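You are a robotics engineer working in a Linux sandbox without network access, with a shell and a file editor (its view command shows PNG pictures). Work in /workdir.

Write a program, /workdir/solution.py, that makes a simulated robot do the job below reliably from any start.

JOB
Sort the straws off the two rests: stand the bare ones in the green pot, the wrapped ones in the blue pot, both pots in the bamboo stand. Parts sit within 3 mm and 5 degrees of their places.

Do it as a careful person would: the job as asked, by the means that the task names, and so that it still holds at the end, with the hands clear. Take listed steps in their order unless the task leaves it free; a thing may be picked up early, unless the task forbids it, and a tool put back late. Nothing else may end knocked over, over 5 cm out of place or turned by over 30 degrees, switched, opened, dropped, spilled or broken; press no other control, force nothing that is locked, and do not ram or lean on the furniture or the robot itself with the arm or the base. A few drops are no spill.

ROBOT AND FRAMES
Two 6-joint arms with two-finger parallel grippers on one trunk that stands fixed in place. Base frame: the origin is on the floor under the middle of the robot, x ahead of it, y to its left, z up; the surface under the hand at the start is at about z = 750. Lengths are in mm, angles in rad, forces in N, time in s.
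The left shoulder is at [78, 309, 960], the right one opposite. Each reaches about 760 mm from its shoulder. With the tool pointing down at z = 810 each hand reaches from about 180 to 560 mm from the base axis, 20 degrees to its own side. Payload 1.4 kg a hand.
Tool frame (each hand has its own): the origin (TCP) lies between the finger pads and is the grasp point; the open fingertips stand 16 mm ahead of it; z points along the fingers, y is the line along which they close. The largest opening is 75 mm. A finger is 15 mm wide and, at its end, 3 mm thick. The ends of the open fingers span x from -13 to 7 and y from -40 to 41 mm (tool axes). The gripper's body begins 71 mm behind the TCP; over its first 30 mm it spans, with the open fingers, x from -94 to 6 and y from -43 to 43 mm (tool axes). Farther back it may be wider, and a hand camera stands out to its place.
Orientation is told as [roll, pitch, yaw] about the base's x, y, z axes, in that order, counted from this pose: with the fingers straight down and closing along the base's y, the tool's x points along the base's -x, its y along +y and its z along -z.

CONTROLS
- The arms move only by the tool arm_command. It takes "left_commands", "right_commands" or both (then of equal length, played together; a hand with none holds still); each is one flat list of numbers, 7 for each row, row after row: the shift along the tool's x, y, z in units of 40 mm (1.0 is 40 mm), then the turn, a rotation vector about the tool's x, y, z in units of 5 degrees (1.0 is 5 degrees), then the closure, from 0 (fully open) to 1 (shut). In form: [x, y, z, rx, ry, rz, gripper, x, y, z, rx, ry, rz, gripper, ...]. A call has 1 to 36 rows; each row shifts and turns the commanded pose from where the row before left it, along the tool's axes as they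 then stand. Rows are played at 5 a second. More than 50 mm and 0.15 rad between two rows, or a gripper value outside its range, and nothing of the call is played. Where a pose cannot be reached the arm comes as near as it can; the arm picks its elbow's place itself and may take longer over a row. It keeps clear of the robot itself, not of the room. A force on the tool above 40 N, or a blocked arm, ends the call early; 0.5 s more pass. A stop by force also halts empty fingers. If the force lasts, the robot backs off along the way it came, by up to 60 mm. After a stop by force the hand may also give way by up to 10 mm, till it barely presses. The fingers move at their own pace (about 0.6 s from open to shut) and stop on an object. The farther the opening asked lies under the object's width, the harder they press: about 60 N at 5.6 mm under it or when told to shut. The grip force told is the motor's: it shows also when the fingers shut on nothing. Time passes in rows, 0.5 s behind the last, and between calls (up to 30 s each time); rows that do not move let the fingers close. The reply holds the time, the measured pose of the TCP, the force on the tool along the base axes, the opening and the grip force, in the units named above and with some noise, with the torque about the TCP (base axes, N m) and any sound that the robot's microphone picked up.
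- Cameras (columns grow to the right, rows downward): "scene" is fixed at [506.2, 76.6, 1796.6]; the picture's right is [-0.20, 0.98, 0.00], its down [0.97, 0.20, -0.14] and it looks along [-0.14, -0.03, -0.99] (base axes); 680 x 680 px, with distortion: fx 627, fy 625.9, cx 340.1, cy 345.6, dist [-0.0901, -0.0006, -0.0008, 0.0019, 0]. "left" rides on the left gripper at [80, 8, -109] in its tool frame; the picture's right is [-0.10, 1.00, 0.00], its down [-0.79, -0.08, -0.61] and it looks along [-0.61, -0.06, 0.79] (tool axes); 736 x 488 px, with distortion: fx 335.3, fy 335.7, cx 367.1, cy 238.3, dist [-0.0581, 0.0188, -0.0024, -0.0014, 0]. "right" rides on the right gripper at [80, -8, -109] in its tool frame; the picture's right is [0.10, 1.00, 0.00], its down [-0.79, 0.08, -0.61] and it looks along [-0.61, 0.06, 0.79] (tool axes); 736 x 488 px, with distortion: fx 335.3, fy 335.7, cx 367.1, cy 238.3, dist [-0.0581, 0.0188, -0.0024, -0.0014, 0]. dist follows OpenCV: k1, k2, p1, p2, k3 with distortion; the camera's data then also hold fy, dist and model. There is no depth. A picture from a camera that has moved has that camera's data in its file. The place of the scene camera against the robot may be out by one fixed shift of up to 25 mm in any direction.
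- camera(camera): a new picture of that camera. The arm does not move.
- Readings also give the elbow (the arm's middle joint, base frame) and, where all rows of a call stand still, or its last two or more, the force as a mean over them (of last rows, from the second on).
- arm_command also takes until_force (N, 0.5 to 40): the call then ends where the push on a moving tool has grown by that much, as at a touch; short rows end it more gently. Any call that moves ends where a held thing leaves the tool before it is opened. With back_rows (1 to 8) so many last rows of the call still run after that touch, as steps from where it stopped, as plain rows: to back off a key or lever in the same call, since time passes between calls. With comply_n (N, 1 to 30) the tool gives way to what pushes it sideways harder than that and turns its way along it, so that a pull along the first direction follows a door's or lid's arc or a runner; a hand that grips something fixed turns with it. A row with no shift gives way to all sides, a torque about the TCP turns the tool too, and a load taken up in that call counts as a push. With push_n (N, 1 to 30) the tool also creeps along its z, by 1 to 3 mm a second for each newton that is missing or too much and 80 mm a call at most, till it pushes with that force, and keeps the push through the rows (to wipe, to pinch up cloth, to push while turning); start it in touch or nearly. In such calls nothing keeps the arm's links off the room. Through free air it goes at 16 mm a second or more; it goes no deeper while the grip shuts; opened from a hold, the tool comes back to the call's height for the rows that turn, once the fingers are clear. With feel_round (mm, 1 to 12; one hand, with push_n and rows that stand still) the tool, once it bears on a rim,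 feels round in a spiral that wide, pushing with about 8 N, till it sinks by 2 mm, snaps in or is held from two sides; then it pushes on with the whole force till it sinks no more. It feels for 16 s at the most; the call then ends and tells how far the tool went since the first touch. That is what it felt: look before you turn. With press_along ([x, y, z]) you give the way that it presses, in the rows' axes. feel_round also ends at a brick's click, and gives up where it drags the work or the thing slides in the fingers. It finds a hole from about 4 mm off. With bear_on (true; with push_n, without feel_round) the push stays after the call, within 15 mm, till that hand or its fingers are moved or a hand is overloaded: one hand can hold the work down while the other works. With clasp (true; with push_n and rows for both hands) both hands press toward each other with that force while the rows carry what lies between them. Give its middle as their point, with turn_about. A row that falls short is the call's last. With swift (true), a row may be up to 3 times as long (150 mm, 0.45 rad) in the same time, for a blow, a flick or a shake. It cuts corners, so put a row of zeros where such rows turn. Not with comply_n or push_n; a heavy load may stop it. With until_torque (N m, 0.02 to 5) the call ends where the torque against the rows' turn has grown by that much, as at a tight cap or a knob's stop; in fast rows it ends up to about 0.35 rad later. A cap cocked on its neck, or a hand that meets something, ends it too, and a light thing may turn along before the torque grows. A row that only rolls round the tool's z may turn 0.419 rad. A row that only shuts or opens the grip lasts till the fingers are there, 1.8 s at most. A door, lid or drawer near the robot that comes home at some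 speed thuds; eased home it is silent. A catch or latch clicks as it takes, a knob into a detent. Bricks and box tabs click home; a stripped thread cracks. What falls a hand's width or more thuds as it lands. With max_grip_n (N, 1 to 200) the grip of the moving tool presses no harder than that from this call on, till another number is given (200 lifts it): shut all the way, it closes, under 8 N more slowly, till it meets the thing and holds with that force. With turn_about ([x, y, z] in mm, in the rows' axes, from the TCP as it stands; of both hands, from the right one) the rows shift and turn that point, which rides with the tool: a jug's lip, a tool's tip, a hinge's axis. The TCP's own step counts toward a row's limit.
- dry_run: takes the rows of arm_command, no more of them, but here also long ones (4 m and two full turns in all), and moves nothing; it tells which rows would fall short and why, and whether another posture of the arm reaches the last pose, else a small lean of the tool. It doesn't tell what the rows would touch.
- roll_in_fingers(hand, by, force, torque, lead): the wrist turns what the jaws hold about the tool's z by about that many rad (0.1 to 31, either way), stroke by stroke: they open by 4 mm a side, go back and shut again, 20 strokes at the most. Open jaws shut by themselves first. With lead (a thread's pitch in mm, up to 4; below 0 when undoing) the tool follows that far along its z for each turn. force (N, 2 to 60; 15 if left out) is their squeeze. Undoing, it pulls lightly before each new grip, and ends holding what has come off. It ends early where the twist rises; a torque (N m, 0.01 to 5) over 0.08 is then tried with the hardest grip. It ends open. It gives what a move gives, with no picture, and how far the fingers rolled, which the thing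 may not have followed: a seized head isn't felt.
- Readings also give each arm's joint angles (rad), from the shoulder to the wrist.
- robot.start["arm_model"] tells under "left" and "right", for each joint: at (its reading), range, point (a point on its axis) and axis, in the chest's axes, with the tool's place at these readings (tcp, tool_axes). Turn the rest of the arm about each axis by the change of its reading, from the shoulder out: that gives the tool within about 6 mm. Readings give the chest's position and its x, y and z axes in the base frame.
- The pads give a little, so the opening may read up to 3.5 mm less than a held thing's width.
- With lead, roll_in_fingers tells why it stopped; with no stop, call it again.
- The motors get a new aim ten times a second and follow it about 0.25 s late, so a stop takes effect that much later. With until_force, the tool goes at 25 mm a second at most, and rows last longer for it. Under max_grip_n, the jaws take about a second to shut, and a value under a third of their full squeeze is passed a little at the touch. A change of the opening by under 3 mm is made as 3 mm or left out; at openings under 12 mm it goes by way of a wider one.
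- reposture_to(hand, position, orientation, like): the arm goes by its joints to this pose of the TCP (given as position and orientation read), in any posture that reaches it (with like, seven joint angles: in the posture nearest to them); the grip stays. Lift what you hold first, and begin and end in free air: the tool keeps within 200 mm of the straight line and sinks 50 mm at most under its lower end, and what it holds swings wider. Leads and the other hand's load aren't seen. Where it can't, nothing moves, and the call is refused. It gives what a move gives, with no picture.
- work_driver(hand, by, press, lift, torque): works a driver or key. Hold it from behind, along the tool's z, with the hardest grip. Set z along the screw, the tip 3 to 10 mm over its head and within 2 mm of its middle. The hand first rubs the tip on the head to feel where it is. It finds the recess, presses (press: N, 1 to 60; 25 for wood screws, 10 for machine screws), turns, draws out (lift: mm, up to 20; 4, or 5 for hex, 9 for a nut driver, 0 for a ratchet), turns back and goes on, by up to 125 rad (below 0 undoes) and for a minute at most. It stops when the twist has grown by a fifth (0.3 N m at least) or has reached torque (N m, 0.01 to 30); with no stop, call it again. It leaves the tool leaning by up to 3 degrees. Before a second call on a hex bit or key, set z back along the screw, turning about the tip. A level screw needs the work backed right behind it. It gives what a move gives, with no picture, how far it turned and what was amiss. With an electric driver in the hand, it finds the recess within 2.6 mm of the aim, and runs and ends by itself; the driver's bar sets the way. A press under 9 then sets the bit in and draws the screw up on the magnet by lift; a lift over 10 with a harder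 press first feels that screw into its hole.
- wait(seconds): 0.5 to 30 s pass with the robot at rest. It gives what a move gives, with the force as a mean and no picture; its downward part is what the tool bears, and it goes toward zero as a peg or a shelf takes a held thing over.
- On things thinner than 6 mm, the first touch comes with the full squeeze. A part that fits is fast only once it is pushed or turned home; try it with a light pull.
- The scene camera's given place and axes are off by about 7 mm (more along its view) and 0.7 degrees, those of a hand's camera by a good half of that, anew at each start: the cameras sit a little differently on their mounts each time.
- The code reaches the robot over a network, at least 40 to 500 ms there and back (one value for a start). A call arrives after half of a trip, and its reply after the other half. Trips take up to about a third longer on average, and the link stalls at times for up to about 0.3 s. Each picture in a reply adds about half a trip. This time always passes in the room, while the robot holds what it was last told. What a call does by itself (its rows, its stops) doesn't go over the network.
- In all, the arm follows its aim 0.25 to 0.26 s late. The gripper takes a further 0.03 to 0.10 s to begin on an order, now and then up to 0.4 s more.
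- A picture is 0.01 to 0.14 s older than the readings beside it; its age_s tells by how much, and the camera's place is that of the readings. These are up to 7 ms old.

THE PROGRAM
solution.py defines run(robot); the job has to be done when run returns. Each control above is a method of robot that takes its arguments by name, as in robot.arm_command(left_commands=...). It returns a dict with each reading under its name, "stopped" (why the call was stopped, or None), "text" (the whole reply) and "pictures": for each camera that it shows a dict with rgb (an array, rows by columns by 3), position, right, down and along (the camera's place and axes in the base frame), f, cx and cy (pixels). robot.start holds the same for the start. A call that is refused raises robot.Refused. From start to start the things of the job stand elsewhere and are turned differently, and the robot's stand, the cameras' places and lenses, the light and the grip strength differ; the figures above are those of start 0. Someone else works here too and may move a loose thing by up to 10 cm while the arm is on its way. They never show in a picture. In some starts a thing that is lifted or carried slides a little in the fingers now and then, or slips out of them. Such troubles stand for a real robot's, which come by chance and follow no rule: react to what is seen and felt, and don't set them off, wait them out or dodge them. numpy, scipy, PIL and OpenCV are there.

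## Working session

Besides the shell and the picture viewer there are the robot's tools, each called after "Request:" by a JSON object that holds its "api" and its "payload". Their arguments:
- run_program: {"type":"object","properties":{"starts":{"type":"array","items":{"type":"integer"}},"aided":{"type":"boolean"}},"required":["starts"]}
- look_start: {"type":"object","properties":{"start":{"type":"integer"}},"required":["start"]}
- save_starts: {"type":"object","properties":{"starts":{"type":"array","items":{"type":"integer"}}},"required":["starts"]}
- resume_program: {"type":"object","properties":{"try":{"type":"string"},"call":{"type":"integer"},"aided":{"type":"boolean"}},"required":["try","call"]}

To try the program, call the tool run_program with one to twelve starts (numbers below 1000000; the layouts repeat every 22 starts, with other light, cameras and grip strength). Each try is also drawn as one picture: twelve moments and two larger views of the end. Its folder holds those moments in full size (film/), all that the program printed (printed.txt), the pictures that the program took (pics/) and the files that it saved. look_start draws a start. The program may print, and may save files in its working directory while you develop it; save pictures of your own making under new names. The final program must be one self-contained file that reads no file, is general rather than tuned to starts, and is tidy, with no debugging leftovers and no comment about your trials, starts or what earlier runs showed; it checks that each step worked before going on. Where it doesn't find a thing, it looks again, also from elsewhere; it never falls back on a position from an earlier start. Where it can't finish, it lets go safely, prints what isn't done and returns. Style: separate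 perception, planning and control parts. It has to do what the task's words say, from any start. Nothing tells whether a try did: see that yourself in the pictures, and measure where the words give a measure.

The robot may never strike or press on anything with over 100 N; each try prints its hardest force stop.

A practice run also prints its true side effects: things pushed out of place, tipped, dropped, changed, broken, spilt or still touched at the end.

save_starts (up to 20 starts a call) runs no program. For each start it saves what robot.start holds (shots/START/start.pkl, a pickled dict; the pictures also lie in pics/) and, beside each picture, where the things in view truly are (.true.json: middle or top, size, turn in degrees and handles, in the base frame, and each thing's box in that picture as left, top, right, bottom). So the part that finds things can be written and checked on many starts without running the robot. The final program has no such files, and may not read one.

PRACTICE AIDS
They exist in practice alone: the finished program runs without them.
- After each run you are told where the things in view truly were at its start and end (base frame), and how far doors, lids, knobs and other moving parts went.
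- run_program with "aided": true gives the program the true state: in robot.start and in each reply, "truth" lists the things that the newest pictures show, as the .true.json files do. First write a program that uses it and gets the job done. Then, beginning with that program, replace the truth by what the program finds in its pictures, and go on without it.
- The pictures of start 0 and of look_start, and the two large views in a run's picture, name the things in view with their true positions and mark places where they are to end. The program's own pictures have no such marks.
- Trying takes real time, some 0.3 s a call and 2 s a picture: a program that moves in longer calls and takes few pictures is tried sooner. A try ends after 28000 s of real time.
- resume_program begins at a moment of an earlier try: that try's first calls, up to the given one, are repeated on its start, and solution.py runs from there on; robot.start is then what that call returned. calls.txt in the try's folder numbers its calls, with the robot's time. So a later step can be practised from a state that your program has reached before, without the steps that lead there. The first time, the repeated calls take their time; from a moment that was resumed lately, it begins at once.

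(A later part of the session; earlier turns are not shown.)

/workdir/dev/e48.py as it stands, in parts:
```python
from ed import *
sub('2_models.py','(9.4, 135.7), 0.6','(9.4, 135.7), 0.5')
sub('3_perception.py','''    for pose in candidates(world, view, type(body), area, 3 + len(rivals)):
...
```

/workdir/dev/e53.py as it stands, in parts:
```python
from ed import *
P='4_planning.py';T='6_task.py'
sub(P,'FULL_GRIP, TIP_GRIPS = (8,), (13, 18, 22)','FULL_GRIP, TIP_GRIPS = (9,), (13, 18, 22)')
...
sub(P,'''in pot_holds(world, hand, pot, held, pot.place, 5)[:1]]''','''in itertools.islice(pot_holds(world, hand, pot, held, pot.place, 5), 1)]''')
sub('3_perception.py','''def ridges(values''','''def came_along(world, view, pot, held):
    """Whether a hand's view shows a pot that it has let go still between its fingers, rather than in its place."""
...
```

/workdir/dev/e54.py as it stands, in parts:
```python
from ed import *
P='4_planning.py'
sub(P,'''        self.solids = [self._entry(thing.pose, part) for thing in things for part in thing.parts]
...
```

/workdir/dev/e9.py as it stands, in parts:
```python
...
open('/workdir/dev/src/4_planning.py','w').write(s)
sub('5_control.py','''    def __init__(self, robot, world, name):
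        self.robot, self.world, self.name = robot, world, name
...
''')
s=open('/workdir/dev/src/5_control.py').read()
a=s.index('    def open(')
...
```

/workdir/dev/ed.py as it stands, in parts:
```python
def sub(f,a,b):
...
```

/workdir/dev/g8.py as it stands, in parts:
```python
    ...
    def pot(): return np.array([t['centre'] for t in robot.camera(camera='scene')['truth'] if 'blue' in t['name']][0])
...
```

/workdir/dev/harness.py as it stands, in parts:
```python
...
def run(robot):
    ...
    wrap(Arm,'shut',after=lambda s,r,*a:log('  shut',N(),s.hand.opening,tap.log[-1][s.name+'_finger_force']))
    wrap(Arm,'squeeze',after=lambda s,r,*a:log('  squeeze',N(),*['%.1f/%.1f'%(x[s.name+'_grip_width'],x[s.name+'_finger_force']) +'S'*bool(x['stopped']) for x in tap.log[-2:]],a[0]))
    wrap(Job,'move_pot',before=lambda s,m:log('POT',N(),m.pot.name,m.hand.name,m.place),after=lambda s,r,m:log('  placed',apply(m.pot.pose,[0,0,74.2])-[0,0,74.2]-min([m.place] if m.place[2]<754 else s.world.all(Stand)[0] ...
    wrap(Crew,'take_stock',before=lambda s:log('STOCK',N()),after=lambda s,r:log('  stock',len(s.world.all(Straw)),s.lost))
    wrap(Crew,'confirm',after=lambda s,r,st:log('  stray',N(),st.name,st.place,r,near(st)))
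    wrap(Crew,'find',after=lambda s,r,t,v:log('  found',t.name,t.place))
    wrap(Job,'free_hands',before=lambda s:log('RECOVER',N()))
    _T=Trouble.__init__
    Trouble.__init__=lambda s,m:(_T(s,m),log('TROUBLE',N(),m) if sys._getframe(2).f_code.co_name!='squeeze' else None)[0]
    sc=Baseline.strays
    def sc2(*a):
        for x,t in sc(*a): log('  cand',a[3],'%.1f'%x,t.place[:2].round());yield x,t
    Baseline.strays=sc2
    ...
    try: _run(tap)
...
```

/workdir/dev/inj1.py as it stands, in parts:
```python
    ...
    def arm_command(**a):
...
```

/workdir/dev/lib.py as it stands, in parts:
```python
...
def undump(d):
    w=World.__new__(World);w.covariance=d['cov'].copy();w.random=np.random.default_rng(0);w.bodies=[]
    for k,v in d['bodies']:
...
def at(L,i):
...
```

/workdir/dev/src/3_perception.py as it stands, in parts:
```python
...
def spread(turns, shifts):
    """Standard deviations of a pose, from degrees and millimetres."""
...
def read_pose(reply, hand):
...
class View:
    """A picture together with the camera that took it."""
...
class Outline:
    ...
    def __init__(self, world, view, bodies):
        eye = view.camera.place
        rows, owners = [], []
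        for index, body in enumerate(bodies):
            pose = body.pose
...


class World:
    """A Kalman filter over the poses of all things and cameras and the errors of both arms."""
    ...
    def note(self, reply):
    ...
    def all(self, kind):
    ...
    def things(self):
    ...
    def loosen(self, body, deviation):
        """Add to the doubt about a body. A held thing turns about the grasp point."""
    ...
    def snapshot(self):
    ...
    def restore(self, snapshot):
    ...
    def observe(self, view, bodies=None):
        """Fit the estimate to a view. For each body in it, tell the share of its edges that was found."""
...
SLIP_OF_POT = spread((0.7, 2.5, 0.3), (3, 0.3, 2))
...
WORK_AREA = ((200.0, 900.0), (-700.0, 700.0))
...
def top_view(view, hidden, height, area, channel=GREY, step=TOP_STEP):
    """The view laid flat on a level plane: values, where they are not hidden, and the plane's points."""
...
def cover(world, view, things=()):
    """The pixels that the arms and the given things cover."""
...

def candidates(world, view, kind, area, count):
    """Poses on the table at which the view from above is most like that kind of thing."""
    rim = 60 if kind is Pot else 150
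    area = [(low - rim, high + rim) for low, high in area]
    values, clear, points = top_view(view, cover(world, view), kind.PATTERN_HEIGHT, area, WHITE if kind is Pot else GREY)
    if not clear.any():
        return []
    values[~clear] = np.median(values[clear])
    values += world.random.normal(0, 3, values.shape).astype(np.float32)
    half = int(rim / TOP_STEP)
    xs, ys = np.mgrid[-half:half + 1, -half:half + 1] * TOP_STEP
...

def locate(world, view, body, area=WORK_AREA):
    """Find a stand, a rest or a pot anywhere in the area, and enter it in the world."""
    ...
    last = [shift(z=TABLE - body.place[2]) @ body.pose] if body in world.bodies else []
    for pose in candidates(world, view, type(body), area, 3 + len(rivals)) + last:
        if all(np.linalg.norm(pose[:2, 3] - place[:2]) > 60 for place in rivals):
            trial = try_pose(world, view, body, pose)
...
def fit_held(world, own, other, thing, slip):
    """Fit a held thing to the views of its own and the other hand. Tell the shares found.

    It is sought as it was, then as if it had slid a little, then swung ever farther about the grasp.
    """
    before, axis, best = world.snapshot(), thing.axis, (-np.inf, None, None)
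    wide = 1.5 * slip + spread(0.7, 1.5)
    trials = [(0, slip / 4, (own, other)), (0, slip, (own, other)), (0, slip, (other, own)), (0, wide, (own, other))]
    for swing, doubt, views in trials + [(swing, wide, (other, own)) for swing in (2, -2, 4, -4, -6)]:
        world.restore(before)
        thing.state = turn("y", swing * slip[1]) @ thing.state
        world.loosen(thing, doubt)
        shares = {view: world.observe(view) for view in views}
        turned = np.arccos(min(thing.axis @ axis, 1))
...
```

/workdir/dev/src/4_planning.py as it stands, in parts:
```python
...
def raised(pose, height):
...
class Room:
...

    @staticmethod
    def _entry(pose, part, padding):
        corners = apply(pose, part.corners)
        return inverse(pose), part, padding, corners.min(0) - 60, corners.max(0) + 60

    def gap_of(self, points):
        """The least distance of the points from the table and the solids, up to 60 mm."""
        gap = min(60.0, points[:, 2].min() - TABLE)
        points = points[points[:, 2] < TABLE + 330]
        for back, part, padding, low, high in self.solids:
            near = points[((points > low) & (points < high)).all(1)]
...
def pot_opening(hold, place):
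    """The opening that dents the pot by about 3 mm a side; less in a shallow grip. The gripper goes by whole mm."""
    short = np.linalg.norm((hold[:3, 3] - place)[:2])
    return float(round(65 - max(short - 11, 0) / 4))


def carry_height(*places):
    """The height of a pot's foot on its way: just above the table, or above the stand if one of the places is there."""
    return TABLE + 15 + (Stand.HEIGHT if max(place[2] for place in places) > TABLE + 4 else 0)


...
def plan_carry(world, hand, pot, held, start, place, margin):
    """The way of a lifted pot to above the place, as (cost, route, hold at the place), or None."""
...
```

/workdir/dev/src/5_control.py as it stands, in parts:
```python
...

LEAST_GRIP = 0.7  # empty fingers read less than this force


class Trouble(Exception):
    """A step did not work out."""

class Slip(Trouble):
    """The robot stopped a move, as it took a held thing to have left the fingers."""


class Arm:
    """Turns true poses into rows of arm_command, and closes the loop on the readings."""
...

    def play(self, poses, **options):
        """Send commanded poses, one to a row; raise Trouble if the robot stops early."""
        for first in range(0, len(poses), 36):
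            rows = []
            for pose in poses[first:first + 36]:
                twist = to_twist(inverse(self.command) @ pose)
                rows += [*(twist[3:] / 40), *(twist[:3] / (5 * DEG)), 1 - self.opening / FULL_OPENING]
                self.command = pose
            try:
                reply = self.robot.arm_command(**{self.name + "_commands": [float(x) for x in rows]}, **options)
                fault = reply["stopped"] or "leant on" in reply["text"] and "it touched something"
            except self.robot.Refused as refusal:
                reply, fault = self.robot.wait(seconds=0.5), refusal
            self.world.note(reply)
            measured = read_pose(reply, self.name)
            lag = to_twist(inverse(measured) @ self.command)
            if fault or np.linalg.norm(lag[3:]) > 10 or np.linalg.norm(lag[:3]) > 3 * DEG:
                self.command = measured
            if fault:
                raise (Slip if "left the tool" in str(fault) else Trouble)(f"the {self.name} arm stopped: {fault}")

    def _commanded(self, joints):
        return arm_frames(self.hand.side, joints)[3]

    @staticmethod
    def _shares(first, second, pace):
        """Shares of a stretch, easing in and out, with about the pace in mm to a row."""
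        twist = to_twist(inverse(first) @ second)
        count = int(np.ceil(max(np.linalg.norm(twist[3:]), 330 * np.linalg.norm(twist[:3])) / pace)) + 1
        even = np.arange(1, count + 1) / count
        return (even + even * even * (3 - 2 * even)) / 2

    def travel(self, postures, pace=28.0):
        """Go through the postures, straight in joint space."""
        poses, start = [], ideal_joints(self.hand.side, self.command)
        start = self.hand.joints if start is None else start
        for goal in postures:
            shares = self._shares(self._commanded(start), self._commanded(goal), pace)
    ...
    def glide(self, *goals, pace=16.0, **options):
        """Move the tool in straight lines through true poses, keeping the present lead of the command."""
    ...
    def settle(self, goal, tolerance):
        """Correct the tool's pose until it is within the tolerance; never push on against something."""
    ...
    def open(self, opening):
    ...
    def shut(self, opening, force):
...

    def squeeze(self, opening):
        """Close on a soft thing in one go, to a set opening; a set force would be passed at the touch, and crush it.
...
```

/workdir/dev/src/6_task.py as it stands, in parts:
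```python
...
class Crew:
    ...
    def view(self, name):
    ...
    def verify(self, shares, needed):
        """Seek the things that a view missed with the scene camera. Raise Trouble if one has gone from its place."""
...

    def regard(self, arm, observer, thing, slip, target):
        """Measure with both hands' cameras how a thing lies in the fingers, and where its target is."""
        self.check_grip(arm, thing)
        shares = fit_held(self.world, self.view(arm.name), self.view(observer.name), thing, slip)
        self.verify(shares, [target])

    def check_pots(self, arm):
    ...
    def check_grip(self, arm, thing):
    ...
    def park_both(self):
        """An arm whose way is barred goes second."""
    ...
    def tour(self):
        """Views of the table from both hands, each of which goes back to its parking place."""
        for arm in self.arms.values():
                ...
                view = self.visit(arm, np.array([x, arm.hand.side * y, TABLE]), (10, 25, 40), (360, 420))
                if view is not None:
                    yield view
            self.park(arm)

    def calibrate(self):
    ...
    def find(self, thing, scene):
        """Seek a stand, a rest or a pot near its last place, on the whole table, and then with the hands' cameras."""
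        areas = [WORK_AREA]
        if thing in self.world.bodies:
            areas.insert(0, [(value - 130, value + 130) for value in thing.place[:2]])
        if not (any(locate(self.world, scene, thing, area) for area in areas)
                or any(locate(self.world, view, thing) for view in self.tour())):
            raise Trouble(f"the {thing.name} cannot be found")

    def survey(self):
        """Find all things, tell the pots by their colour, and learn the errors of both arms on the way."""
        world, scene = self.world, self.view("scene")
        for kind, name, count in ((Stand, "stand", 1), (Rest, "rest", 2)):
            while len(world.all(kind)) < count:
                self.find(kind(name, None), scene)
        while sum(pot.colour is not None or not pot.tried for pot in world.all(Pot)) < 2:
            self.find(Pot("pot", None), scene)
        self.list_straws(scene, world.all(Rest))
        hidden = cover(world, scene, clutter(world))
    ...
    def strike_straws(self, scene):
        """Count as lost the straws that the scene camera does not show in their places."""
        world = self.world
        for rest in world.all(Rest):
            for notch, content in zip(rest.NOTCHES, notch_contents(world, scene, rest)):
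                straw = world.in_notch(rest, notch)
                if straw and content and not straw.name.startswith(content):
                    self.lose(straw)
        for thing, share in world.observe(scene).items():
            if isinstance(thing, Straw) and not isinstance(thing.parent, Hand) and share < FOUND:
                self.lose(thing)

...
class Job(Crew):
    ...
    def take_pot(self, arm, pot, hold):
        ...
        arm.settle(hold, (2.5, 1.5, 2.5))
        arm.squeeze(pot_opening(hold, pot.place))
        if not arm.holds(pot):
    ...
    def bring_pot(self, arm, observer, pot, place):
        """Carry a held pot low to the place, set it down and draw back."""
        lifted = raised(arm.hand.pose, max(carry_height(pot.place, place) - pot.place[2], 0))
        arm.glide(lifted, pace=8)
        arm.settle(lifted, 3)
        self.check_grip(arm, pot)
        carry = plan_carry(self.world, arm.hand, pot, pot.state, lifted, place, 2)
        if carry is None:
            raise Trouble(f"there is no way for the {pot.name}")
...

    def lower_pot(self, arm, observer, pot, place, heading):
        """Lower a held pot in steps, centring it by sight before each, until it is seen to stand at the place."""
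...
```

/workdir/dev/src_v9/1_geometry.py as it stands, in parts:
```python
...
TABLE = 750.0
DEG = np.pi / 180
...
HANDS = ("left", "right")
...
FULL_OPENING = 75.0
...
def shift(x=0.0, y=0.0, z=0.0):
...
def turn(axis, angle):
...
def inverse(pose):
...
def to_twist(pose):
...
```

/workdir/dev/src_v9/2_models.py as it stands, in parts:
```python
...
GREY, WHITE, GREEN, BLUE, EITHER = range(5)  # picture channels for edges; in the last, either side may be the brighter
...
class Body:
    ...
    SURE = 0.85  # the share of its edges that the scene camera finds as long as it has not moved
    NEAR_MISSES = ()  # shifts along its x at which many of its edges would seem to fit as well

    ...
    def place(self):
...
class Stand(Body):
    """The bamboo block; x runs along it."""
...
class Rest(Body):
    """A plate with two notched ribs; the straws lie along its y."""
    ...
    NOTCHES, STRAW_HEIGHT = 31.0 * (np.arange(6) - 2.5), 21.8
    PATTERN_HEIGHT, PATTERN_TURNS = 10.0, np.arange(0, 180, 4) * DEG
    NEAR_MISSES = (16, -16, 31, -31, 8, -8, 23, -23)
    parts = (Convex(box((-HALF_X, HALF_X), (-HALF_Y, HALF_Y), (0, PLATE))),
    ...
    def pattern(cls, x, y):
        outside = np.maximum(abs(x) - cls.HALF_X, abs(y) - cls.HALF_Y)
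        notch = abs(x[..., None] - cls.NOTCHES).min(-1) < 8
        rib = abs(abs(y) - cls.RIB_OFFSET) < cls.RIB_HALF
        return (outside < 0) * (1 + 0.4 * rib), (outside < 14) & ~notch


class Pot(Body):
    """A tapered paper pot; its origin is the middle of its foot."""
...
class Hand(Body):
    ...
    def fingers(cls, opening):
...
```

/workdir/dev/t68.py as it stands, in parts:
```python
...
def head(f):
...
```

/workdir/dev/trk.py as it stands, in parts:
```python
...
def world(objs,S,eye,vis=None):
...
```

Request:
{"api": "resume_program", "payload": {"try": "037_start3002", "call": 45, "aided": true}}

```text
start 3002: the program ran to its end; ended at 1406 s after 1035 calls; force stops 0; side effects: sort pot blue broken; picture: runs/065_start3002/film.png
truly, at the start (base frame, mm): green paper pot middle [630.0, -97.0, 824.0], turned -33.0 degrees; bare straw middle [541.0, 179.0, 771.0], turned -90.0 degrees; bare straw middle [535.0, 272.0, 771.0], turned -90.0 degrees; bare straw middle [557.0, -276.0, 771.0], turned -94.0 degrees; bare straw middle [551.0, -369.0, 771.0], turned -94.0 degrees; bare straw middle [531.0, 117.0, 771.0], turned -90.0 degrees; bare straw middle [565.0, -308.0, 771.0], turned -94.0 degrees; bare straw middle [527.0, 210.0, 771.0], turned -90.0 degrees; blue paper pot middle [726.0, 36.0, 824.0], turned -158.0 degrees; sleeved straw middle [541.0, 241.0, 772.0], turned -90.0 degrees; sleeved straw middle [564.0, -401.0, 772.0], turned -94.0 degrees; sleeved straw middle [534.0, 148.0, 772.0], turned -90.0 degrees; sleeved straw middle [574.0, -246.0, 772.0], turned -94.0 degrees; sleeved straw middle [564.0, -339.0, 772.0], turned -94.0 degrees; straw rest middle [535.0, 195.0, 761.0], turned -90.0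 degrees
truly, at the end (base frame, mm): green paper pot middle [630.0, -97.0, 824.0], turned -33.0 degrees; bare straw middle [541.0, 179.0, 771.0], turned -90.0 degrees; bare straw middle [535.0, 272.0, 771.0], turned -90.0 degrees; bare straw middle [557.0, -276.0, 771.0], turned -94.0 degrees; bare straw middle [531.0, 117.0, 771.0], turned -90.0 degrees; bare straw middle [565.0, -308.0, 771.0], turned -94.0 degrees; bare straw middle [527.0, 210.0, 771.0], turned -90.0 degrees; blue paper pot middle [722.0, 38.0, 824.0], turned -151.0 degrees; sleeved straw middle [541.0, 241.0, 772.0], turned -90.0 degrees; sleeved straw middle [534.0, 148.0, 772.0], turned -90.0 degrees; sleeved straw middle [574.0, -246.0, 772.0], turned -94.0 degrees; sleeved straw middle [564.0, -339.0, 772.0], turned -94.0 degrees; bamboo stand middle [495.0, -80.0, 765.0], turned -90.0 degrees; straw rest middle [562.0, -323.0, 761.0], turned -94.0 degrees; straw rest middle [535.0, 195.0, 761.0], turned -90.0 degrees
[(67.4, 200)] minw | w w f f stops stops slide [0. 1. 0.] [14.  0.]
[[67.3 67.3 67.3  0.5  1.   1.   0.   0.3]
 [67.3 67.3 67.3  0.6  1.1  1.   0.   0.6]
 [67.3 67.3 67.3  1.   1.6  1.   0.   1.1]
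 [67.3 67.3 67.3  1.4  1.9  1.   0.   2. ]
 [67.3 67.3 67.3  1.5  2.1  1.   0.   2.6]]
[(66.4, 200)] minw | w w f f stops stops slide [-1. -1.  0.] [14.  0.]
[[66.3 66.3 66.3  0.5  1.3  1.   0.   0.2]
 [66.3 66.3 66.3  0.9  1.5  1.   0.   0.6]
 [66.3 66.3 66.3  1.3  1.9  1.   0.   1.3]
 [66.3 66.3 66.3  1.6  2.5  1.   0.   3.3]
 [66.3 66.3 66.3  1.8  2.5  1.   0.   4.2]]
[(65.4, 200)] minw | w w f f stops stops slide [0. 0. 0.] [14.  0.]
[[65.3 65.3 65.3  1.2  2.1  1.   0.   0.2]
 [65.3 65.3 65.3  1.3  2.1  1.   0.   0.3]
 [65.3 65.3 65.3  1.9  2.5  1.   0.   0.8]
 [65.6 65.6 65.6  2.3  2.8  1.   0.   4.6]
 [65.6 65.6 65.6  2.6  2.9  1.   0.   5.2]]
[(68.4, 200), (0, 2)] minw | w w f f stops stops slide [-3.  0.  0.] [14.  0.]
[[60.5 60.5 60.9  1.   1.8  1.   0.  -0.7]
 [60.9 60.9 61.5  1.1  2.3  1.   0.   0.3]
 [63.2 63.2 63.6  3.   3.6  1.   0.   1.6]
 [67.  67.  67.   4.2  5.5  1.   0.   4.6]
 [67.7 67.7 67.7  4.8  6.2  1.   0.   6.3]]
[(66.4, 200), (0, 2)] minw | w w f f stops stops slide [-1. -1.  0.] [14.  0.]
[[64.3 64.3 66.3  0.9  1.6  1.   0.   0. ]
 [66.3 66.3 66.3  0.9  1.8  1.   0.   0.5]
 [66.3 66.3 66.3  1.5  2.   1.   0.   2. ]
 [66.3 66.3 66.3  1.7  2.7  1.   0.   5. ]
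 [66.3 66.3 66.3  2.   5.9  1.   0.   5.3]]
[(68.4, 200), (0, 3)] minw | w w f f stops stops slide [ 0. -3.  0.] [8. 0.]
[[54.1 54.7 54.7  1.5  2.7  0.   0.  -0.1]
 [54.1 55.1 55.1  2.3  2.9  0.   0.   0.4]
 [59.5 59.8 59.8  4.4  5.4  1.   0.   1.2]
 [64.3 64.3 64.3  6.4  6.9  1.   0.   2.8]
 [64.3 64.3 64.3  6.7  7.   1.   0.   3.7]]
CRACK [(66.4, 200), (0, 3)] 1 [[66.3  0.7  1.   0. ]
 [66.   0.9  0.   0. ]
 [58.5 12.   0.   0. ]
 [56.8  4.7  0.   0. ]
 [53.4 13.3  0.   1. ]
 [54.7  6.6  0.   0. ]
 [54.7  6.7  0.   0. ]
 [54.7  6.4  0.   0. ]] [722.  38. 824.]
[[58.1 58.1 58.1  4.3  4.8  1.   0.   0.6]
 [53.4 53.4 54.7  6.4 13.3  1.   0.   0.4]]
```

```bash
cd /workdir/dev; cp -r src src_v10; cat ed.py; cat > e60.py <<'E'
from ed import *
# ---- control
sub('5_control.py','''LEAST_GRIP = 0.7  # empty fingers read less than this force
''','''LEAST_GRIP = 0.5  # empty fingers read less than this force
''')
sub('5_control.py','''class Slip(Trouble):
    """The robot stopped a move, as it took a held thing to have left the fingers."""


''','')
s=open('src/5_control.py').read()
a=s.index('    def play(');b=s.index('    def _commanded(')
s=s[:a]+'''    def play(self, poses, **options):
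        """Send commanded poses, one to a row; raise Trouble if the robot stops early.

        The robot also takes a thing that gives in the grip to have left it; the move then goes on.
        """
        alarms = 0
        while poses:
            fault, sent, poses = self._send(poses[:36], options), poses[:36], poses[36:]
            if "left the tool" in fault and alarms < 3 and self.presses():
                nearest = np.argmin([self._length(self.command, pose) for pose in sent])
                alarms, poses = alarms + 1, sent[nearest:] + poses
            elif fault:
                raise Trouble(f"the {self.name} arm stopped: {fault}")

    def _send(self, poses, options):
        """Make one call. Tell what stopped it, if anything."""
        rows = []
        for pose in poses:
            twist = to_twist(inverse(self.command) @ pose)
            rows += [*(twist[3:] / 40), *(twist[:3] / (5 * DEG)), 1 - self.opening / FULL_OPENING]
            self.command = pose
        try:
            reply = self.robot.arm_command(**{self.name + "_commands": [float(x) for x in rows]}, **options)
            fault = reply["stopped"] or ("it touched something" if "leant on" in reply["text"] else "")
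        except self.robot.Refused as refusal:
            reply, fault = self.robot.wait(seconds=0.5), f"refused ({refusal})"
        self.world.note(reply)
        measured = read_pose(reply, self.name)
        lag = to_twist(inverse(measured) @ self.command)
        if fault or np.linalg.norm(lag[3:]) > 10 or np.linalg.norm(lag[:3]) > 3 * DEG:
            self.command = measured
        return fault

    def pause(self):
        self.world.note(self.robot.wait(seconds=0.5))

'''+s[b:]
a=s.index('    @staticmethod\n    def _shares');b=s.index('        even = np.arange')
s=s[:a]+'''    @staticmethod
    def _length(first, second):
        """The length of a stretch; a turn counts as the shift that takes as long."""
        twist = to_twist(inverse(first) @ second)
        return max(np.linalg.norm(twist[3:]), 330 * np.linalg.norm(twist[:3]))

    def _shares(self, first, second, pace):
        """Shares of a stretch, easing in and out, with about the pace in mm to a row."""
        count = int(np.ceil(self._length(first, second) / pace)) + 1
'''+s[b:]
a=s.index('    def squeeze(')
s=s[:a]+'''    def cradle(self, opening):
        """Close on a soft thing to a set opening, as a set force would be passed at the touch and crush it.

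        The fingers go to the nearest whole mm, and press on if held wider than asked; so a little more is asked.
        If they do not come to rest there, they let go and try a wider opening.
        """
        for whole in np.round(opening) + np.array([0, 0, 1]):
            if self.opening < FULL_OPENING:
                self.open(FULL_OPENING)
            self.shut(whole + 0.45, 200)
            self.pause()
            if abs(self.hand.opening - self.opening) < 0.6:
                return

    def presses(self):
        """Whether the fingers press on something. A weak grip is given time to build up, and is read again."""
        for _ in range(2):
            if self.hand.grip < LEAST_GRIP:
                self.pause()
        return self.hand.grip >= LEAST_GRIP

    def holds(self, thing):
        """Whether the fingers press, and stand about as far apart as that thing is wide."""
        low, high = (5.0, 10.0) if isinstance(thing, Straw) else (55.0, 72.0)
        return low < self.hand.opening < high and self.presses() and low < self.hand.opening
'''
open('src/5_control.py','w').write(s)
# ---- planning
sub('4_planning.py','''    """The opening that dents the pot by about 3 mm a side; less in a shallow grip. The gripper goes by whole mm."""
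    short = np.linalg.norm((hold[:3, 3] - place)[:2])
    return float(round(65 - max(short - 11, 0) / 4))
''','''    """The opening that dents the pot by about 2 mm a side. A shallow grip meets it where it is narrower."""
    short = np.linalg.norm((hold[:3, 3] - place)[:2])
    return 66 - max(short - 11, 0) / 3
''')
sub('4_planning.py','''    return TABLE + 15 + (Stand.HEIGHT if max(place[2] for place in places) > TABLE + 4 else 0)
''','''    return TABLE + (Stand.HEIGHT + 22 if max(place[2] for place in places) > TABLE + 4 else 15)
''')
# ---- task
sub('6_task.py','arm.squeeze(pot_opening','arm.cradle(pot_opening')
sub('6_task.py','''        lifted = raised(arm.hand.pose, max(carry_height(pot.place, place) - pot.place[2], 0))
        arm.glide(lifted, pace=8)
        arm.settle(lifted, 3)
        self.check_grip(arm, pot)
        carry = plan_carry(self.world, arm.hand, pot, pot.state, lifted, place, 2)
''','''        lifted = self.lift_pot(arm, observer, pot, carry_height(pot.place, place))
        carry = plan_carry(self.world, arm.hand, pot, pot.state, lifted, place, 2)
''')
sub('6_task.py','''    def lower_pot(self''','''    def lift_pot(self, arm, observer, pot, height):
        """Raise a held pot until its foot is seen to be at that height. Tell the tool's pose."""
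        for _ in range(3):
            lifted = raised(arm.hand.pose, max(height - pot.place[2], 0))
            arm.glide(lifted, pace=8)
            arm.settle(lifted, 3)
            self.measure_held(arm, observer, pot, SLIP_OF_POT)
            if pot.place[2] > height - 7:
                return lifted
        raise Trouble(f"the {pot.name} keeps sliding in the {arm.name} hand")

    def lower_pot(self''')
sub('6_task.py','''    def regard(self, arm, observer, thing, slip, target):
        """Measure with both hands' cameras how a thing lies in the fingers, and where its target is."""
        self.check_grip(arm, thing)
        shares = fit_held(self.world, self.view(arm.name), self.view(observer.name), thing, slip)
        self.verify(shares, [target])
''','''    def measure_held(self, arm, observer, thing, slip):
        """Measure with both hands' cameras how a thing lies in the fingers. Tell the shares found of all things."""
        self.check_grip(arm, thing)
        return fit_held(self.world, self.view(arm.name), self.view(observer.name), thing, slip)

    def regard(self, arm, observer, thing, slip, target):
        """Measure a held thing and its target."""
        self.verify(self.measure_held(arm, observer, thing, slip), [target])
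''')
# ---- perception
sub('3_perception.py','''    It is sought as it was, then as if it had slid a little, then swung ever farther about the grasp.
    """
    before, axis, best = world.snapshot(), thing.axis, (-np.inf, None, None)
    wide = 1.5 * slip + spread(0.7, 1.5)
    trials = [(0, slip / 4, (own, other)), (0, slip, (own, other)), (0, slip, (other, own)), (0, wide, (own, other))]
    for swing, doubt, views in trials + [(swing, wide, (other, own)) for swing in (2, -2, 4, -4, -6)]:
        world.restore(before)
        thing.state = turn("y", swing * slip[1]) @ thing.state
        world.loosen(thing, doubt)
''','''    It is sought as it was, then as if it had slid, then swung ever farther about the grasp.
    """
    before, held, axis, best = world.snapshot(), thing.state, thing.axis, (-np.inf, None, None)
    wide = 1.5 * slip + spread(0.7, 1.5)
    trials = [(held, slip / 4, (own, other)), (held, slip, (own, other)), (held, slip, (other, own))]
    if isinstance(thing, Pot):
        trials += [(held @ shift(z=-slide), SLIP_OF_POT + spread(2, 2), (own, other)) for slide in (10, 20, 30)]
    trials += [(held, wide, (own, other))]
    trials += [(turn("y", swing * slip[1]) @ held, wide, (other, own)) for swing in (2, -2, 4, -4, -6)]
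    for state, doubt, views in trials:
        world.restore(before)
        thing.state = state
        world.loosen(thing, doubt)
''')
# ---- finding things
sub('2_models.py','''    NEAR_MISSES = ()  # shifts''','''    PATTERN_BLUR = 1  # the width in pixels of the median that wipes fine detail from a view before its pattern is sought
    NEAR_MISSES = ()  # shifts''')
sub('2_models.py','''    PATTERN_HEIGHT, PATTERN_TURNS = 10.0, np.arange(0, 180, 4) * DEG
''','''    PATTERN_HEIGHT, PATTERN_TURNS, PATTERN_BLUR = 8.0, np.arange(0, 180, 4) * DEG, 13
''')
sub('2_models.py','''        notch = abs(x[..., None] - cls.NOTCHES).min(-1) < 8
        rib = abs(abs(y) - cls.RIB_OFFSET) < cls.RIB_HALF
        return (outside < 0) * (1 + 0.4 * rib), (outside < 14) & ~notch
''','''        return outside < 0, outside < 24
''')
sub('3_perception.py','''def candidates(world, view, kind, area, count):
    """Poses on the table at which the view from above is most like that kind of thing."""
    rim = 60 if kind is Pot else 150
    area = [(low - rim, high + rim) for low, high in area]
    values, clear, points = top_view(view, cover(world, view), kind.PATTERN_HEIGHT, area, WHITE if kind is Pot else GREY)
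    if not clear.any():
        return []
    values[~clear] = np.median(values[clear])
    values += world.random.normal(0, 3, values.shape).astype(np.float32)
''','''def candidates(world, view, body, area, count):
    """Poses on the table at which the view from above is most like that body. For a rest, the other things are blanked out."""
    kind, rim = type(body), 60 if isinstance(body, Pot) else 150
    hidden = cover(world, view, [thing for thing in world.all((Stand, Rest, Pot)) if kind is Rest and thing is not body])
    area = [(low - rim, high + rim) for low, high in area]
    values, clear, points = top_view(view, hidden, kind.PATTERN_HEIGHT, area, WHITE if kind is Pot else GREY)
    if not clear.any():
        return []
    values[~clear] = np.median(values[clear])
    values = cv2.medianBlur(values.astype(np.uint8), kind.PATTERN_BLUR) + world.random.normal(0, 3, values.shape)
    values = values.astype(np.float32)
''')
sub('3_perception.py','''candidates(world, view, type(body), area, 3 + len(rivals)) + last:
        if all(''','''candidates(world, view, body, area, 6) + last:
        if best[0] < 0.85 and all(''')
sub('6_task.py','''        areas = [WORK_AREA]
        if thing in self.world.bodies:
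            areas.insert(0, [(value - 130, value + 130) for value in thing.place[:2]])
        if not (any(locate(self.world, scene, thing, area) for area in areas)
                or any(locate(self.world, view, thing) for view in self.tour())):
            raise Trouble(f"the {thing.name} cannot be found")
''','''        world = self.world
        if thing in world.bodies and locate(world, scene, thing, around(thing)) or locate(world, scene, thing):
            return
        found = any(locate(world, view, thing) for view in self.tour())
        self.park_both()
        if not found:
            raise Trouble(f"the {thing.name} cannot be found")
        locate(world, scene, thing, around(thing))
''')
sub('3_perception.py','''def locate(world''','''def around(body):
    return [(value - 130, value + 130) for value in body.place[:2]]


def locate(world''')
sub('6_task.py','''        """Views of the table from both hands, each of which goes back to its parking place."""''','''        """Views of the table from both hands, each fitted to the things that are known."""''')
sub('6_task.py','''                if view is not None:
                    yield view
''','''                if view is not None:
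                    self.world.observe(view)
                    yield view
''')
sub('3_perception.py','''        rows, owners = [], []
        for index, body''','''        rows, owners = [np.zeros((0, 11))], []
        for index, body''')
sub('6_task.py','''        for kind, name, count in ((Stand, "stand", 1), (Rest, "rest", 2)):
            while len(world.all(kind)) < count:
                self.find(kind(name, None), scene)
        while sum(pot.colour is not None or not pot.tried for pot in world.all(Pot)) < 2:
            self.find(Pot("pot", None), scene)
''','''        if not world.all(Stand):
            self.find(Stand("stand", None), scene)
        while sum(pot.colour is not None or not pot.tried for pot in world.all(Pot)) < 2:
            self.find(Pot("pot", None), scene)
        while len(world.all(Rest)) < 2:
            self.find(Rest("rest", None), scene)
''')
E
python e60.py; sed -i "s/^    wrap(Arm,'squeeze'.*/    wrap(Arm,'cradle',after=lambda s,r,*a:log('  cradle',N(),*['%.1f\/%.1f'%(x[s.name+'_grip_width'],x[s.name+'_finger_force']) +'S'*bool(x['stopped']) for x in tap.log[-3:] if 'clock' in x],'%.1f'%a[0]))/; s/ if sys._getframe(2).f_code.co_name!='squeeze' else None//" harness.py; sed -i 's/w.bodies=\[\]$/w.bodies=[];w.cracked=False/' lib.py; python build.py; python chk.py; grep -n "spans" src/*
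```

```text
def sub(f,a,b):
    f='/workdir/dev/src/'+f if not f.startswith('/') else f
    s=open(f).read();assert s.count(a)==1,(f,a,s.count(a));open(f,'w').write(s.replace(a,b))
unused ['run']
```

```bash
cd /workdir/dev; cat > e61.py <<'E'
from ed import *
sub('5_control.py',"return low < self.hand.opening < high and self.presses() and low < self.hand.opening","return self.presses() and low < self.hand.opening < high")
sub('5_control.py',"np.array([0, 0, 1]):","np.array([0, 1, 1]):")
sub('5_control.py',"if abs(self.hand.opening - self.opening) < 0.6:","if -0.25 < self.hand.opening - whole < 0.55:")
E
python e61.py; cat > t71.py <<'E'
from t68 import *
class Fake(Job):
    def __init__(s,L):
        s.L=L;s.world,s.scene=at(L,15);w=s.world
        s.arms={h:collections.namedtuple('A','hand camera name')(h,w.cameras[n],n) for n,h in w.hands.items()}
        s.start_view=View(L[0]['pictures']['scene'],w.cameras['scene']);s.start_cover=cover(w,s.start_view)
        s.lost={False:0,True:0};s.baseline=None;s.home={h:h.joints for h in s.arms}
        s.q={n:[i for i in range(16,37) if n in L[i]['pictures']] for n in HANDS}
        first=next(j for j in range(16,40) if 'world' in L[j] and sum(b[0]=='Pot' for b in L[j]['world']['bodies'])>=2)
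        s.q={n:[i for i in q if i>=first][:4] for n,q in s.q.items()};s.views=[]
    def view(s,name): return s.scene
    def tour(s): print('TOUR');return []
    def park(s,arm): arm.hand.joints=s.home[arm.hand]
    def park_both(s): pass
    def visit(s,arm,*a):
        if not s.q[arm.name]: return None
        i=s.q[arm.name].pop(0);s.world.note(s.L[i-1]);v=View(s.L[i]['pictures'][arm.name],arm.camera);s.views.append(v);return v
if __name__=='__main__':
  ob=World.observe;rec=[]
  def ob2(s,v,b=None):
    r=ob(s,v,b)
    if v.camera.parent is not None and b is None: rec.append((v,r))
    return r
  World.observe=ob2
  fs=sorted(glob.glob('heads/*.pkl'))[::-1]
  for f in fs[int(sys.argv[1])::2]:
    L=head(f);j=Fake(L);rec.clear();t=time.process_time()
    try: j.survey();m='ok'
    except Trouble as e: m=str(e)
    st=j.world.all(Stand)[0]
    print(f[6:-4],m,sum(not s.wrapped for s in j.world.all(Straw)),sum(s.wrapped for s in j.world.all(Straw)),' '.join('%.2f'%next((r.get(st,np.nan) for v,r in rec if v is u),np.nan) for u in j.views),'min %.2f'%min(x for v,r in rec for t_,x in r.items() if not isinstance(t_,Straw)),'%.0fs'%(time.process_time()-t),flush=True)
E
export OMP_NUM_THREADS=1; (timeout 560 python t71.py 0 > o1.txt 2>&1 &) ; timeout 560 python t71.py 1 > o2.txt 2>&1; sleep 3; cat o1.txt o2.txt | sort -r
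```

```text
058_start4036 ok 7 5 0.99 1.00 0.99 0.96 1.00 1.00 1.00 0.97 min 0.58 10s
058_start4032 ok 7 5 1.00 0.99 1.00 1.00 1.00 1.00 1.00 0.97 min 0.77 10s
058_start4025 ok 7 5 1.00 0.99 1.00 0.97 1.00 1.00 0.97 0.99 min 0.80 10s
058_start4024 ok 7 5 1.00 0.99 1.00 1.00 1.00 1.00 1.00 0.99 min 0.71 11s
058_start4023 ok 7 5 1.00 0.91 1.00 0.97 1.00 0.99 1.00 1.00 min 0.91 9s
058_start4022 ok 7 5 1.00 0.99 1.00 0.97 1.00 0.99 1.00 0.93 min 0.73 10s
058_start4021 ok 7 5 0.99 1.00 1.00 0.95 1.00 1.00 1.00 0.98 min 0.54 10s
058_start4020 ok 7 5 1.00 0.99 1.00 0.91 1.00 0.99 1.00 0.99 min 0.69 11s
058_start4019 ok 7 5 1.00 0.99 1.00 0.97 1.00 1.00 1.00 0.98 min 0.84 10s
058_start4018 ok 7 5 1.00 0.99 1.00 0.99 1.00 1.00 1.00 0.96 min 0.67 10s
058_start4017 ok 7 5 1.00 1.00 1.00 0.97 1.00 1.00 1.00 0.96 min 0.55 9s
058_start4016 ok 7 5 1.00 0.89 1.00 0.99 1.00 1.00 1.00 0.97 min 0.73 10s
052_start4015 ok 7 5 1.00 0.99 1.00 0.96 1.00 1.00 1.00 0.97 min 0.59 10s
052_start4014 ok 7 5 1.00 0.99 1.00 0.94 1.00 1.00 1.00 0.98 min 0.59 10s
052_start4013 ok 7 5 1.00 1.00 1.00 0.98 1.00 1.00 1.00 0.99 min 0.50 10s
052_start4012 ok 7 5 1.00 0.98 1.00 0.98 1.00 0.99 1.00 0.97 min 0.71 10s
052_start4011 ok 7 5 1.00 0.99 1.00 0.97 1.00 1.00 1.00 0.88 min 0.87 10s
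052_start4010 ok 7 5 1.00 1.00 1.00 1.00 1.00 1.00 1.00 0.99 min 0.86 9s
052_start4009 ok 7 5 1.00 0.98 1.00 0.99 0.98 0.99 0.94 0.90 min 0.69 8s
052_start4008 ok 7 5 1.00 0.90 1.00 0.98 1.00 1.00 1.00 0.86 min 0.81 8s
052_start4007 ok 7 5 1.00 1.00 1.00 0.95 1.00 0.99 1.00 0.92 min 0.71 9s
052_start4006 ok 7 5 1.00 0.96 1.00 0.98 1.00 0.99 1.00 0.89 min 0.55 10s
052_start4005 ok 7 5 1.00 0.99 1.00 0.99 1.00 1.00 0.93 0.99 min 0.86 10s
052_start4004 ok 7 5 1.00 1.00 1.00 0.97 1.00 0.99 1.00 1.00 min 0.64 10s
035_start2013 ok 7 5 1.00 1.00 1.00 0.97 1.00 1.00 1.00 0.99 min 0.59 10s
035_start2012 ok 7 5 1.00 0.98 1.00 0.96 1.00 1.00 1.00 0.98 min 0.65 10s
027_start228 ok 7 5 1.00 0.99 1.00 0.96 1.00 1.00 1.00 0.97 min 0.67 9s
027_start227 ok 7 5 1.00 0.99 1.00 0.95 1.00 0.99 1.00 0.93 min 0.75 10s
027_start226 ok 7 5 0.99 1.00 1.00 0.98 1.00 1.00 1.00 0.98 min 0.73 10s
027_start225 ok 7 5 1.00 0.98 1.00 0.99 1.00 1.00 1.00 0.97 min 0.62 10s
027_start224 ok 7 5 1.00 0.93 1.00 1.00 1.00 1.00 1.00 0.92 min 0.82 10s
027_start223 ok 7 5 1.00 0.99 1.00 0.97 1.00 1.00 1.00 0.93 min 0.71 10s
027_start222 ok 7 5 1.00 0.93 1.00 0.97 1.00 1.00 1.00 0.88 min 0.60 10s
027_start221 ok 7 5 1.00 0.99 0.97 1.00 1.00 0.99 1.00 1.00 min 0.78 10s
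027_start220 ok 7 5 1.00 1.00 0.99 0.93 0.98 0.98 1.00 0.97 min 0.71 10s
027_start219 ok 7 5 1.00 0.98 1.00 0.97 1.00 1.00 0.97 0.97 min 0.82 10s
027_start218 ok 7 5 1.00 0.99 1.00 1.00 1.00 1.00 1.00 0.96 min 0.71 9s
027_start217 ok 7 5 1.00 0.90 1.00 0.99 1.00 1.00 1.00 1.00 min 0.80 9s
023_start216 ok 7 5 1.00 0.98 1.00 0.97 1.00 0.99 1.00 0.97 min 0.67 10s
023_start215 ok 7 5 1.00 1.00 0.99 0.96 1.00 1.00 1.00 0.99 min 0.64 10s
023_start214 ok 7 5 1.00 0.99 1.00 0.97 1.00 0.99 1.00 0.96 min 0.80 10s
023_start213 ok 7 5 1.00 0.99 1.00 0.97 1.00 1.00 1.00 0.97 min 0.83 9s
023_start212 ok 7 5 1.00 0.99 0.86 0.97 1.00 0.99 1.00 0.95 min 0.64 10s
023_start211 ok 7 5 1.00 1.00 1.00 0.96 1.00 1.00 0.98 0.88 min 0.57 10s
023_start210 ok 7 5 1.00 0.89 1.00 0.98 1.00 1.00 1.00 0.97 min 0.73 9s
023_start209 ok 7 5 1.00 1.00 1.00 0.97 1.00 0.99 1.00 0.95 min 0.59 10s
023_start208 ok 7 5 1.00 0.99 1.00 0.93 1.00 1.00 1.00 0.93 min 0.59 10s
023_start207 ok 7 5 1.00 0.98 1.00 0.97 1.00 1.00 1.00 1.00 min 0.55 9s
023_start206 ok 7 5 1.00 0.99 1.00 0.93 1.00 1.00 1.00 0.90 min 0.67 10s
023_start205 ok 7 5 1.00 0.99 1.00 0.98 1.00 1.00 1.00 0.93 min 0.86 10s
022_start204 ok 7 5 1.00 1.00 1.00 1.00 1.00 1.00 1.00 0.97 min 0.79 10s
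022_start196 ok 7 5 1.00 1.00 1.00 1.00 1.00 1.00 1.00 0.97 min 0.70 10s
022_start194 ok 7 5 1.00 0.98 1.00 0.95 1.00 1.00 1.00 0.93 min 0.67 10s
022_start193 ok 7 5 1.00 1.00 1.00 0.97 1.00 1.00 0.96 0.98 min 0.56 10s
022_start190 ok 7 5 0.99 0.99 0.73 0.96 1.00 1.00 1.00 0.94 min 0.62 10s
022_start189 ok 7 5 1.00 1.00 1.00 0.98 1.00 0.99 1.00 0.97 min 0.60 9s
022_start187 ok 7 5 1.00 0.98 1.00 0.97 1.00 1.00 1.00 0.97 min 0.59 9s
022_start186 ok 7 5 1.00 1.00 1.00 0.93 1.00 0.99 1.00 0.98 min 0.59 9s
022_start184 ok 7 5 1.00 0.98 1.00 0.97 1.00 1.00 1.00 0.97 min 0.71 10s
022_start183 ok 7 5 1.00 0.99 1.00 0.97 1.00 1.00 1.00 0.92 min 0.82 10s
022_start172 ok 7 5 1.00 0.94 1.00 0.95 1.00 1.00 1.00 0.96 min 0.73 10s
022_start164 ok 7 5 1.00 0.99 1.00 0.96 1.00 0.99 1.00 0.98 min 0.59 11s
020_start160 ok 7 5 1.00 1.00 1.00 0.98 1.00 1.00 1.00 0.98 min 0.82 9s
020_start143 ok 7 5 1.00 1.00 1.00 0.95 1.00 0.99 1.00 0.98 min 0.59 10s
019_start182 ok 7 5 1.00 1.00 1.00 0.98 1.00 1.00 1.00 0.97 min 0.75 10s
019_start181 ok 7 5 1.00 0.98 1.00 0.99 1.00 0.99 1.00 0.99 min 0.60 9s
019_start177 ok 7 5 1.00 0.99 1.00 0.99 1.00 0.99 1.00 1.00 min 0.77 9s
019_start174 ok 7 5 1.00 1.00 1.00 1.00 1.00 1.00 1.00 0.95 min 0.64 10s
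019_start172 ok 7 5 1.00 0.93 1.00 0.94 1.00 1.00 1.00 0.94 min 0.73 9s
019_start171 ok 7 5 0.99 1.00 1.00 0.96 1.00 1.00 1.00 0.99 min 0.62 10s
019_start167 ok 7 5 1.00 0.99 1.00 0.98 1.00 0.99 1.00 0.98 min 0.64 9s
019_start165 ok 7 5 1.00 0.98 1.00 0.97 1.00 1.00 1.00 0.95 min 0.65 10s
019_start164 ok 7 5 1.00 0.99 1.00 0.96 1.00 0.99 1.00 0.98 min 0.59 11s
019_start162 ok 7 5 1.00 0.99 0.94 0.90 1.00 1.00 1.00 0.97 min 0.64 10s
019_start161 ok 7 5 1.00 0.99 1.00 0.97 1.00 1.00 1.00 0.94 min 0.88 10s
019_start138 ok 7 5 1.00 1.00 1.00 1.00 1.00 1.00 1.00 0.98 min 0.79 10s
018_start160 ok 7 5 1.00 1.00 1.00 0.98 1.00 0.99 1.00 0.97 min 0.77 9s
018_start152 ok 7 5 1.00 1.00 1.00 1.00 1.00 1.00 1.00 0.96 min 0.71 10s
018_start150 ok 7 5 1.00 0.96 1.00 0.95 1.00 1.00 1.00 0.97 min 0.67 10s
018_start145 ok 7 5 1.00 0.99 1.00 0.97 1.00 0.99 1.00 0.98 min 0.58 10s
018_start143 ok 7 5 1.00 0.99 1.00 0.96 1.00 1.00 1.00 0.98 min 0.59 10s
018_start138 ok 7 5 1.00 1.00 1.00 0.99 1.00 1.00 1.00 0.98 min 0.80 9s
018_start130 ok 7 5 1.00 1.00 1.00 1.00 1.00 1.00 1.00 0.97 min 0.71 9s
018_start128 ok 7 5 0.99 0.92 1.00 0.94 1.00 1.00 1.00 0.93 min 0.62 9s
018_start123 ok 7 5 1.00 0.99 1.00 0.96 1.00 0.99 1.00 0.93 min 0.58 9s
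018_start121 ok 7 5 1.00 1.00 1.00 0.93 1.00 1.00 1.00 0.97 min 0.65 9s
018_start120 ok 7 5 0.99 0.99 1.00 0.92 1.00 1.00 1.00 0.95 min 0.59 9s
018_start116 ok 7 5 1.00 1.00 1.00 1.00 1.00 1.00 1.00 0.99 min 0.76 9s
017_start9 ok 7 5 1.00 0.99 1.00 0.98 1.00 1.00 1.00 0.99 min 0.72 9s
017_start21 ok 7 5 1.00 0.99 1.00 0.94 1.00 1.00 0.95 0.99 min 0.79 9s
017_start15 ok 7 5 1.00 0.99 1.00 0.96 1.00 1.00 1.00 0.97 min 0.83 9s
017_start14 ok 7 5 1.00 0.99 0.98 0.96 1.00 1.00 1.00 0.93 min 0.67 9s
016_start9 ok 7 5 1.00 0.99 1.00 0.97 1.00 1.00 1.00 0.99 min 0.61 9s
016_start15 ok 7 5 1.00 1.00 1.00 0.97 1.00 1.00 1.00 0.93 min 0.78 10s
015_start119 ok 7 5 1.00 0.99 1.00 0.98 1.00 0.99 0.97 0.98 min 0.55 9s
015_start118 ok 7 5 1.00 1.00 1.00 0.98 1.00 0.99 1.00 0.93 min 0.64 9s
015_start117 ok 7 5 1.00 1.00 1.00 0.98 1.00 1.00 1.00 0.95 min 0.88 9s
015_start116 ok 7 5 1.00 1.00 1.00 1.00 1.00 1.00 1.00 0.98 min 0.81 9s
015_start115 ok 7 5 1.00 0.99 1.00 0.99 1.00 0.99 1.00 0.96 min 0.71 9s
015_start114 ok 7 5 1.00 0.92 1.00 1.00 1.00 1.00 1.00 0.94 min 0.82 9s
015_start113 ok 7 5 1.00 1.00 1.00 0.97 1.00 1.00 1.00 0.94 min 0.71 10s
015_start112 ok 7 5 1.00 0.99 1.00 0.99 1.00 0.99 1.00 0.89 min 0.58 10s
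015_start111 ok 7 5 1.00 0.99 1.00 0.99 1.00 0.99 1.00 1.00 min 0.80 10s
015_start110 ok 7 5 1.00 0.99 1.00 0.96 1.00 1.00 1.00 0.98 min 0.71 10s
015_start109 ok 7 5 1.00 0.99 1.00 0.94 1.00 0.98 1.00 1.00 min 0.82 10s
015_start106 ok 7 5 1.00 0.93 1.00 0.95 1.00 0.99 1.00 0.92 min 0.62 10s
014_start99 ok 7 5 1.00 0.98 1.00 0.93 1.00 1.00 1.00 0.97 min 0.59 10s
014_start93 ok 7 5 1.00 0.98 1.00 0.99 1.00 0.99 1.00 0.99 min 0.71 10s
014_start91 ok 7 5 1.00 0.98 1.00 0.96 1.00 1.00 1.00 0.93 min 0.71 11s
014_start108 ok 7 5 1.00 1.00 1.00 1.00 1.00 1.00 1.00 0.97 min 0.71 10s
014_start107 ok 7 5 0.99 0.90 1.00 0.97 1.00 0.99 0.99 0.93 min 0.82 10s
```

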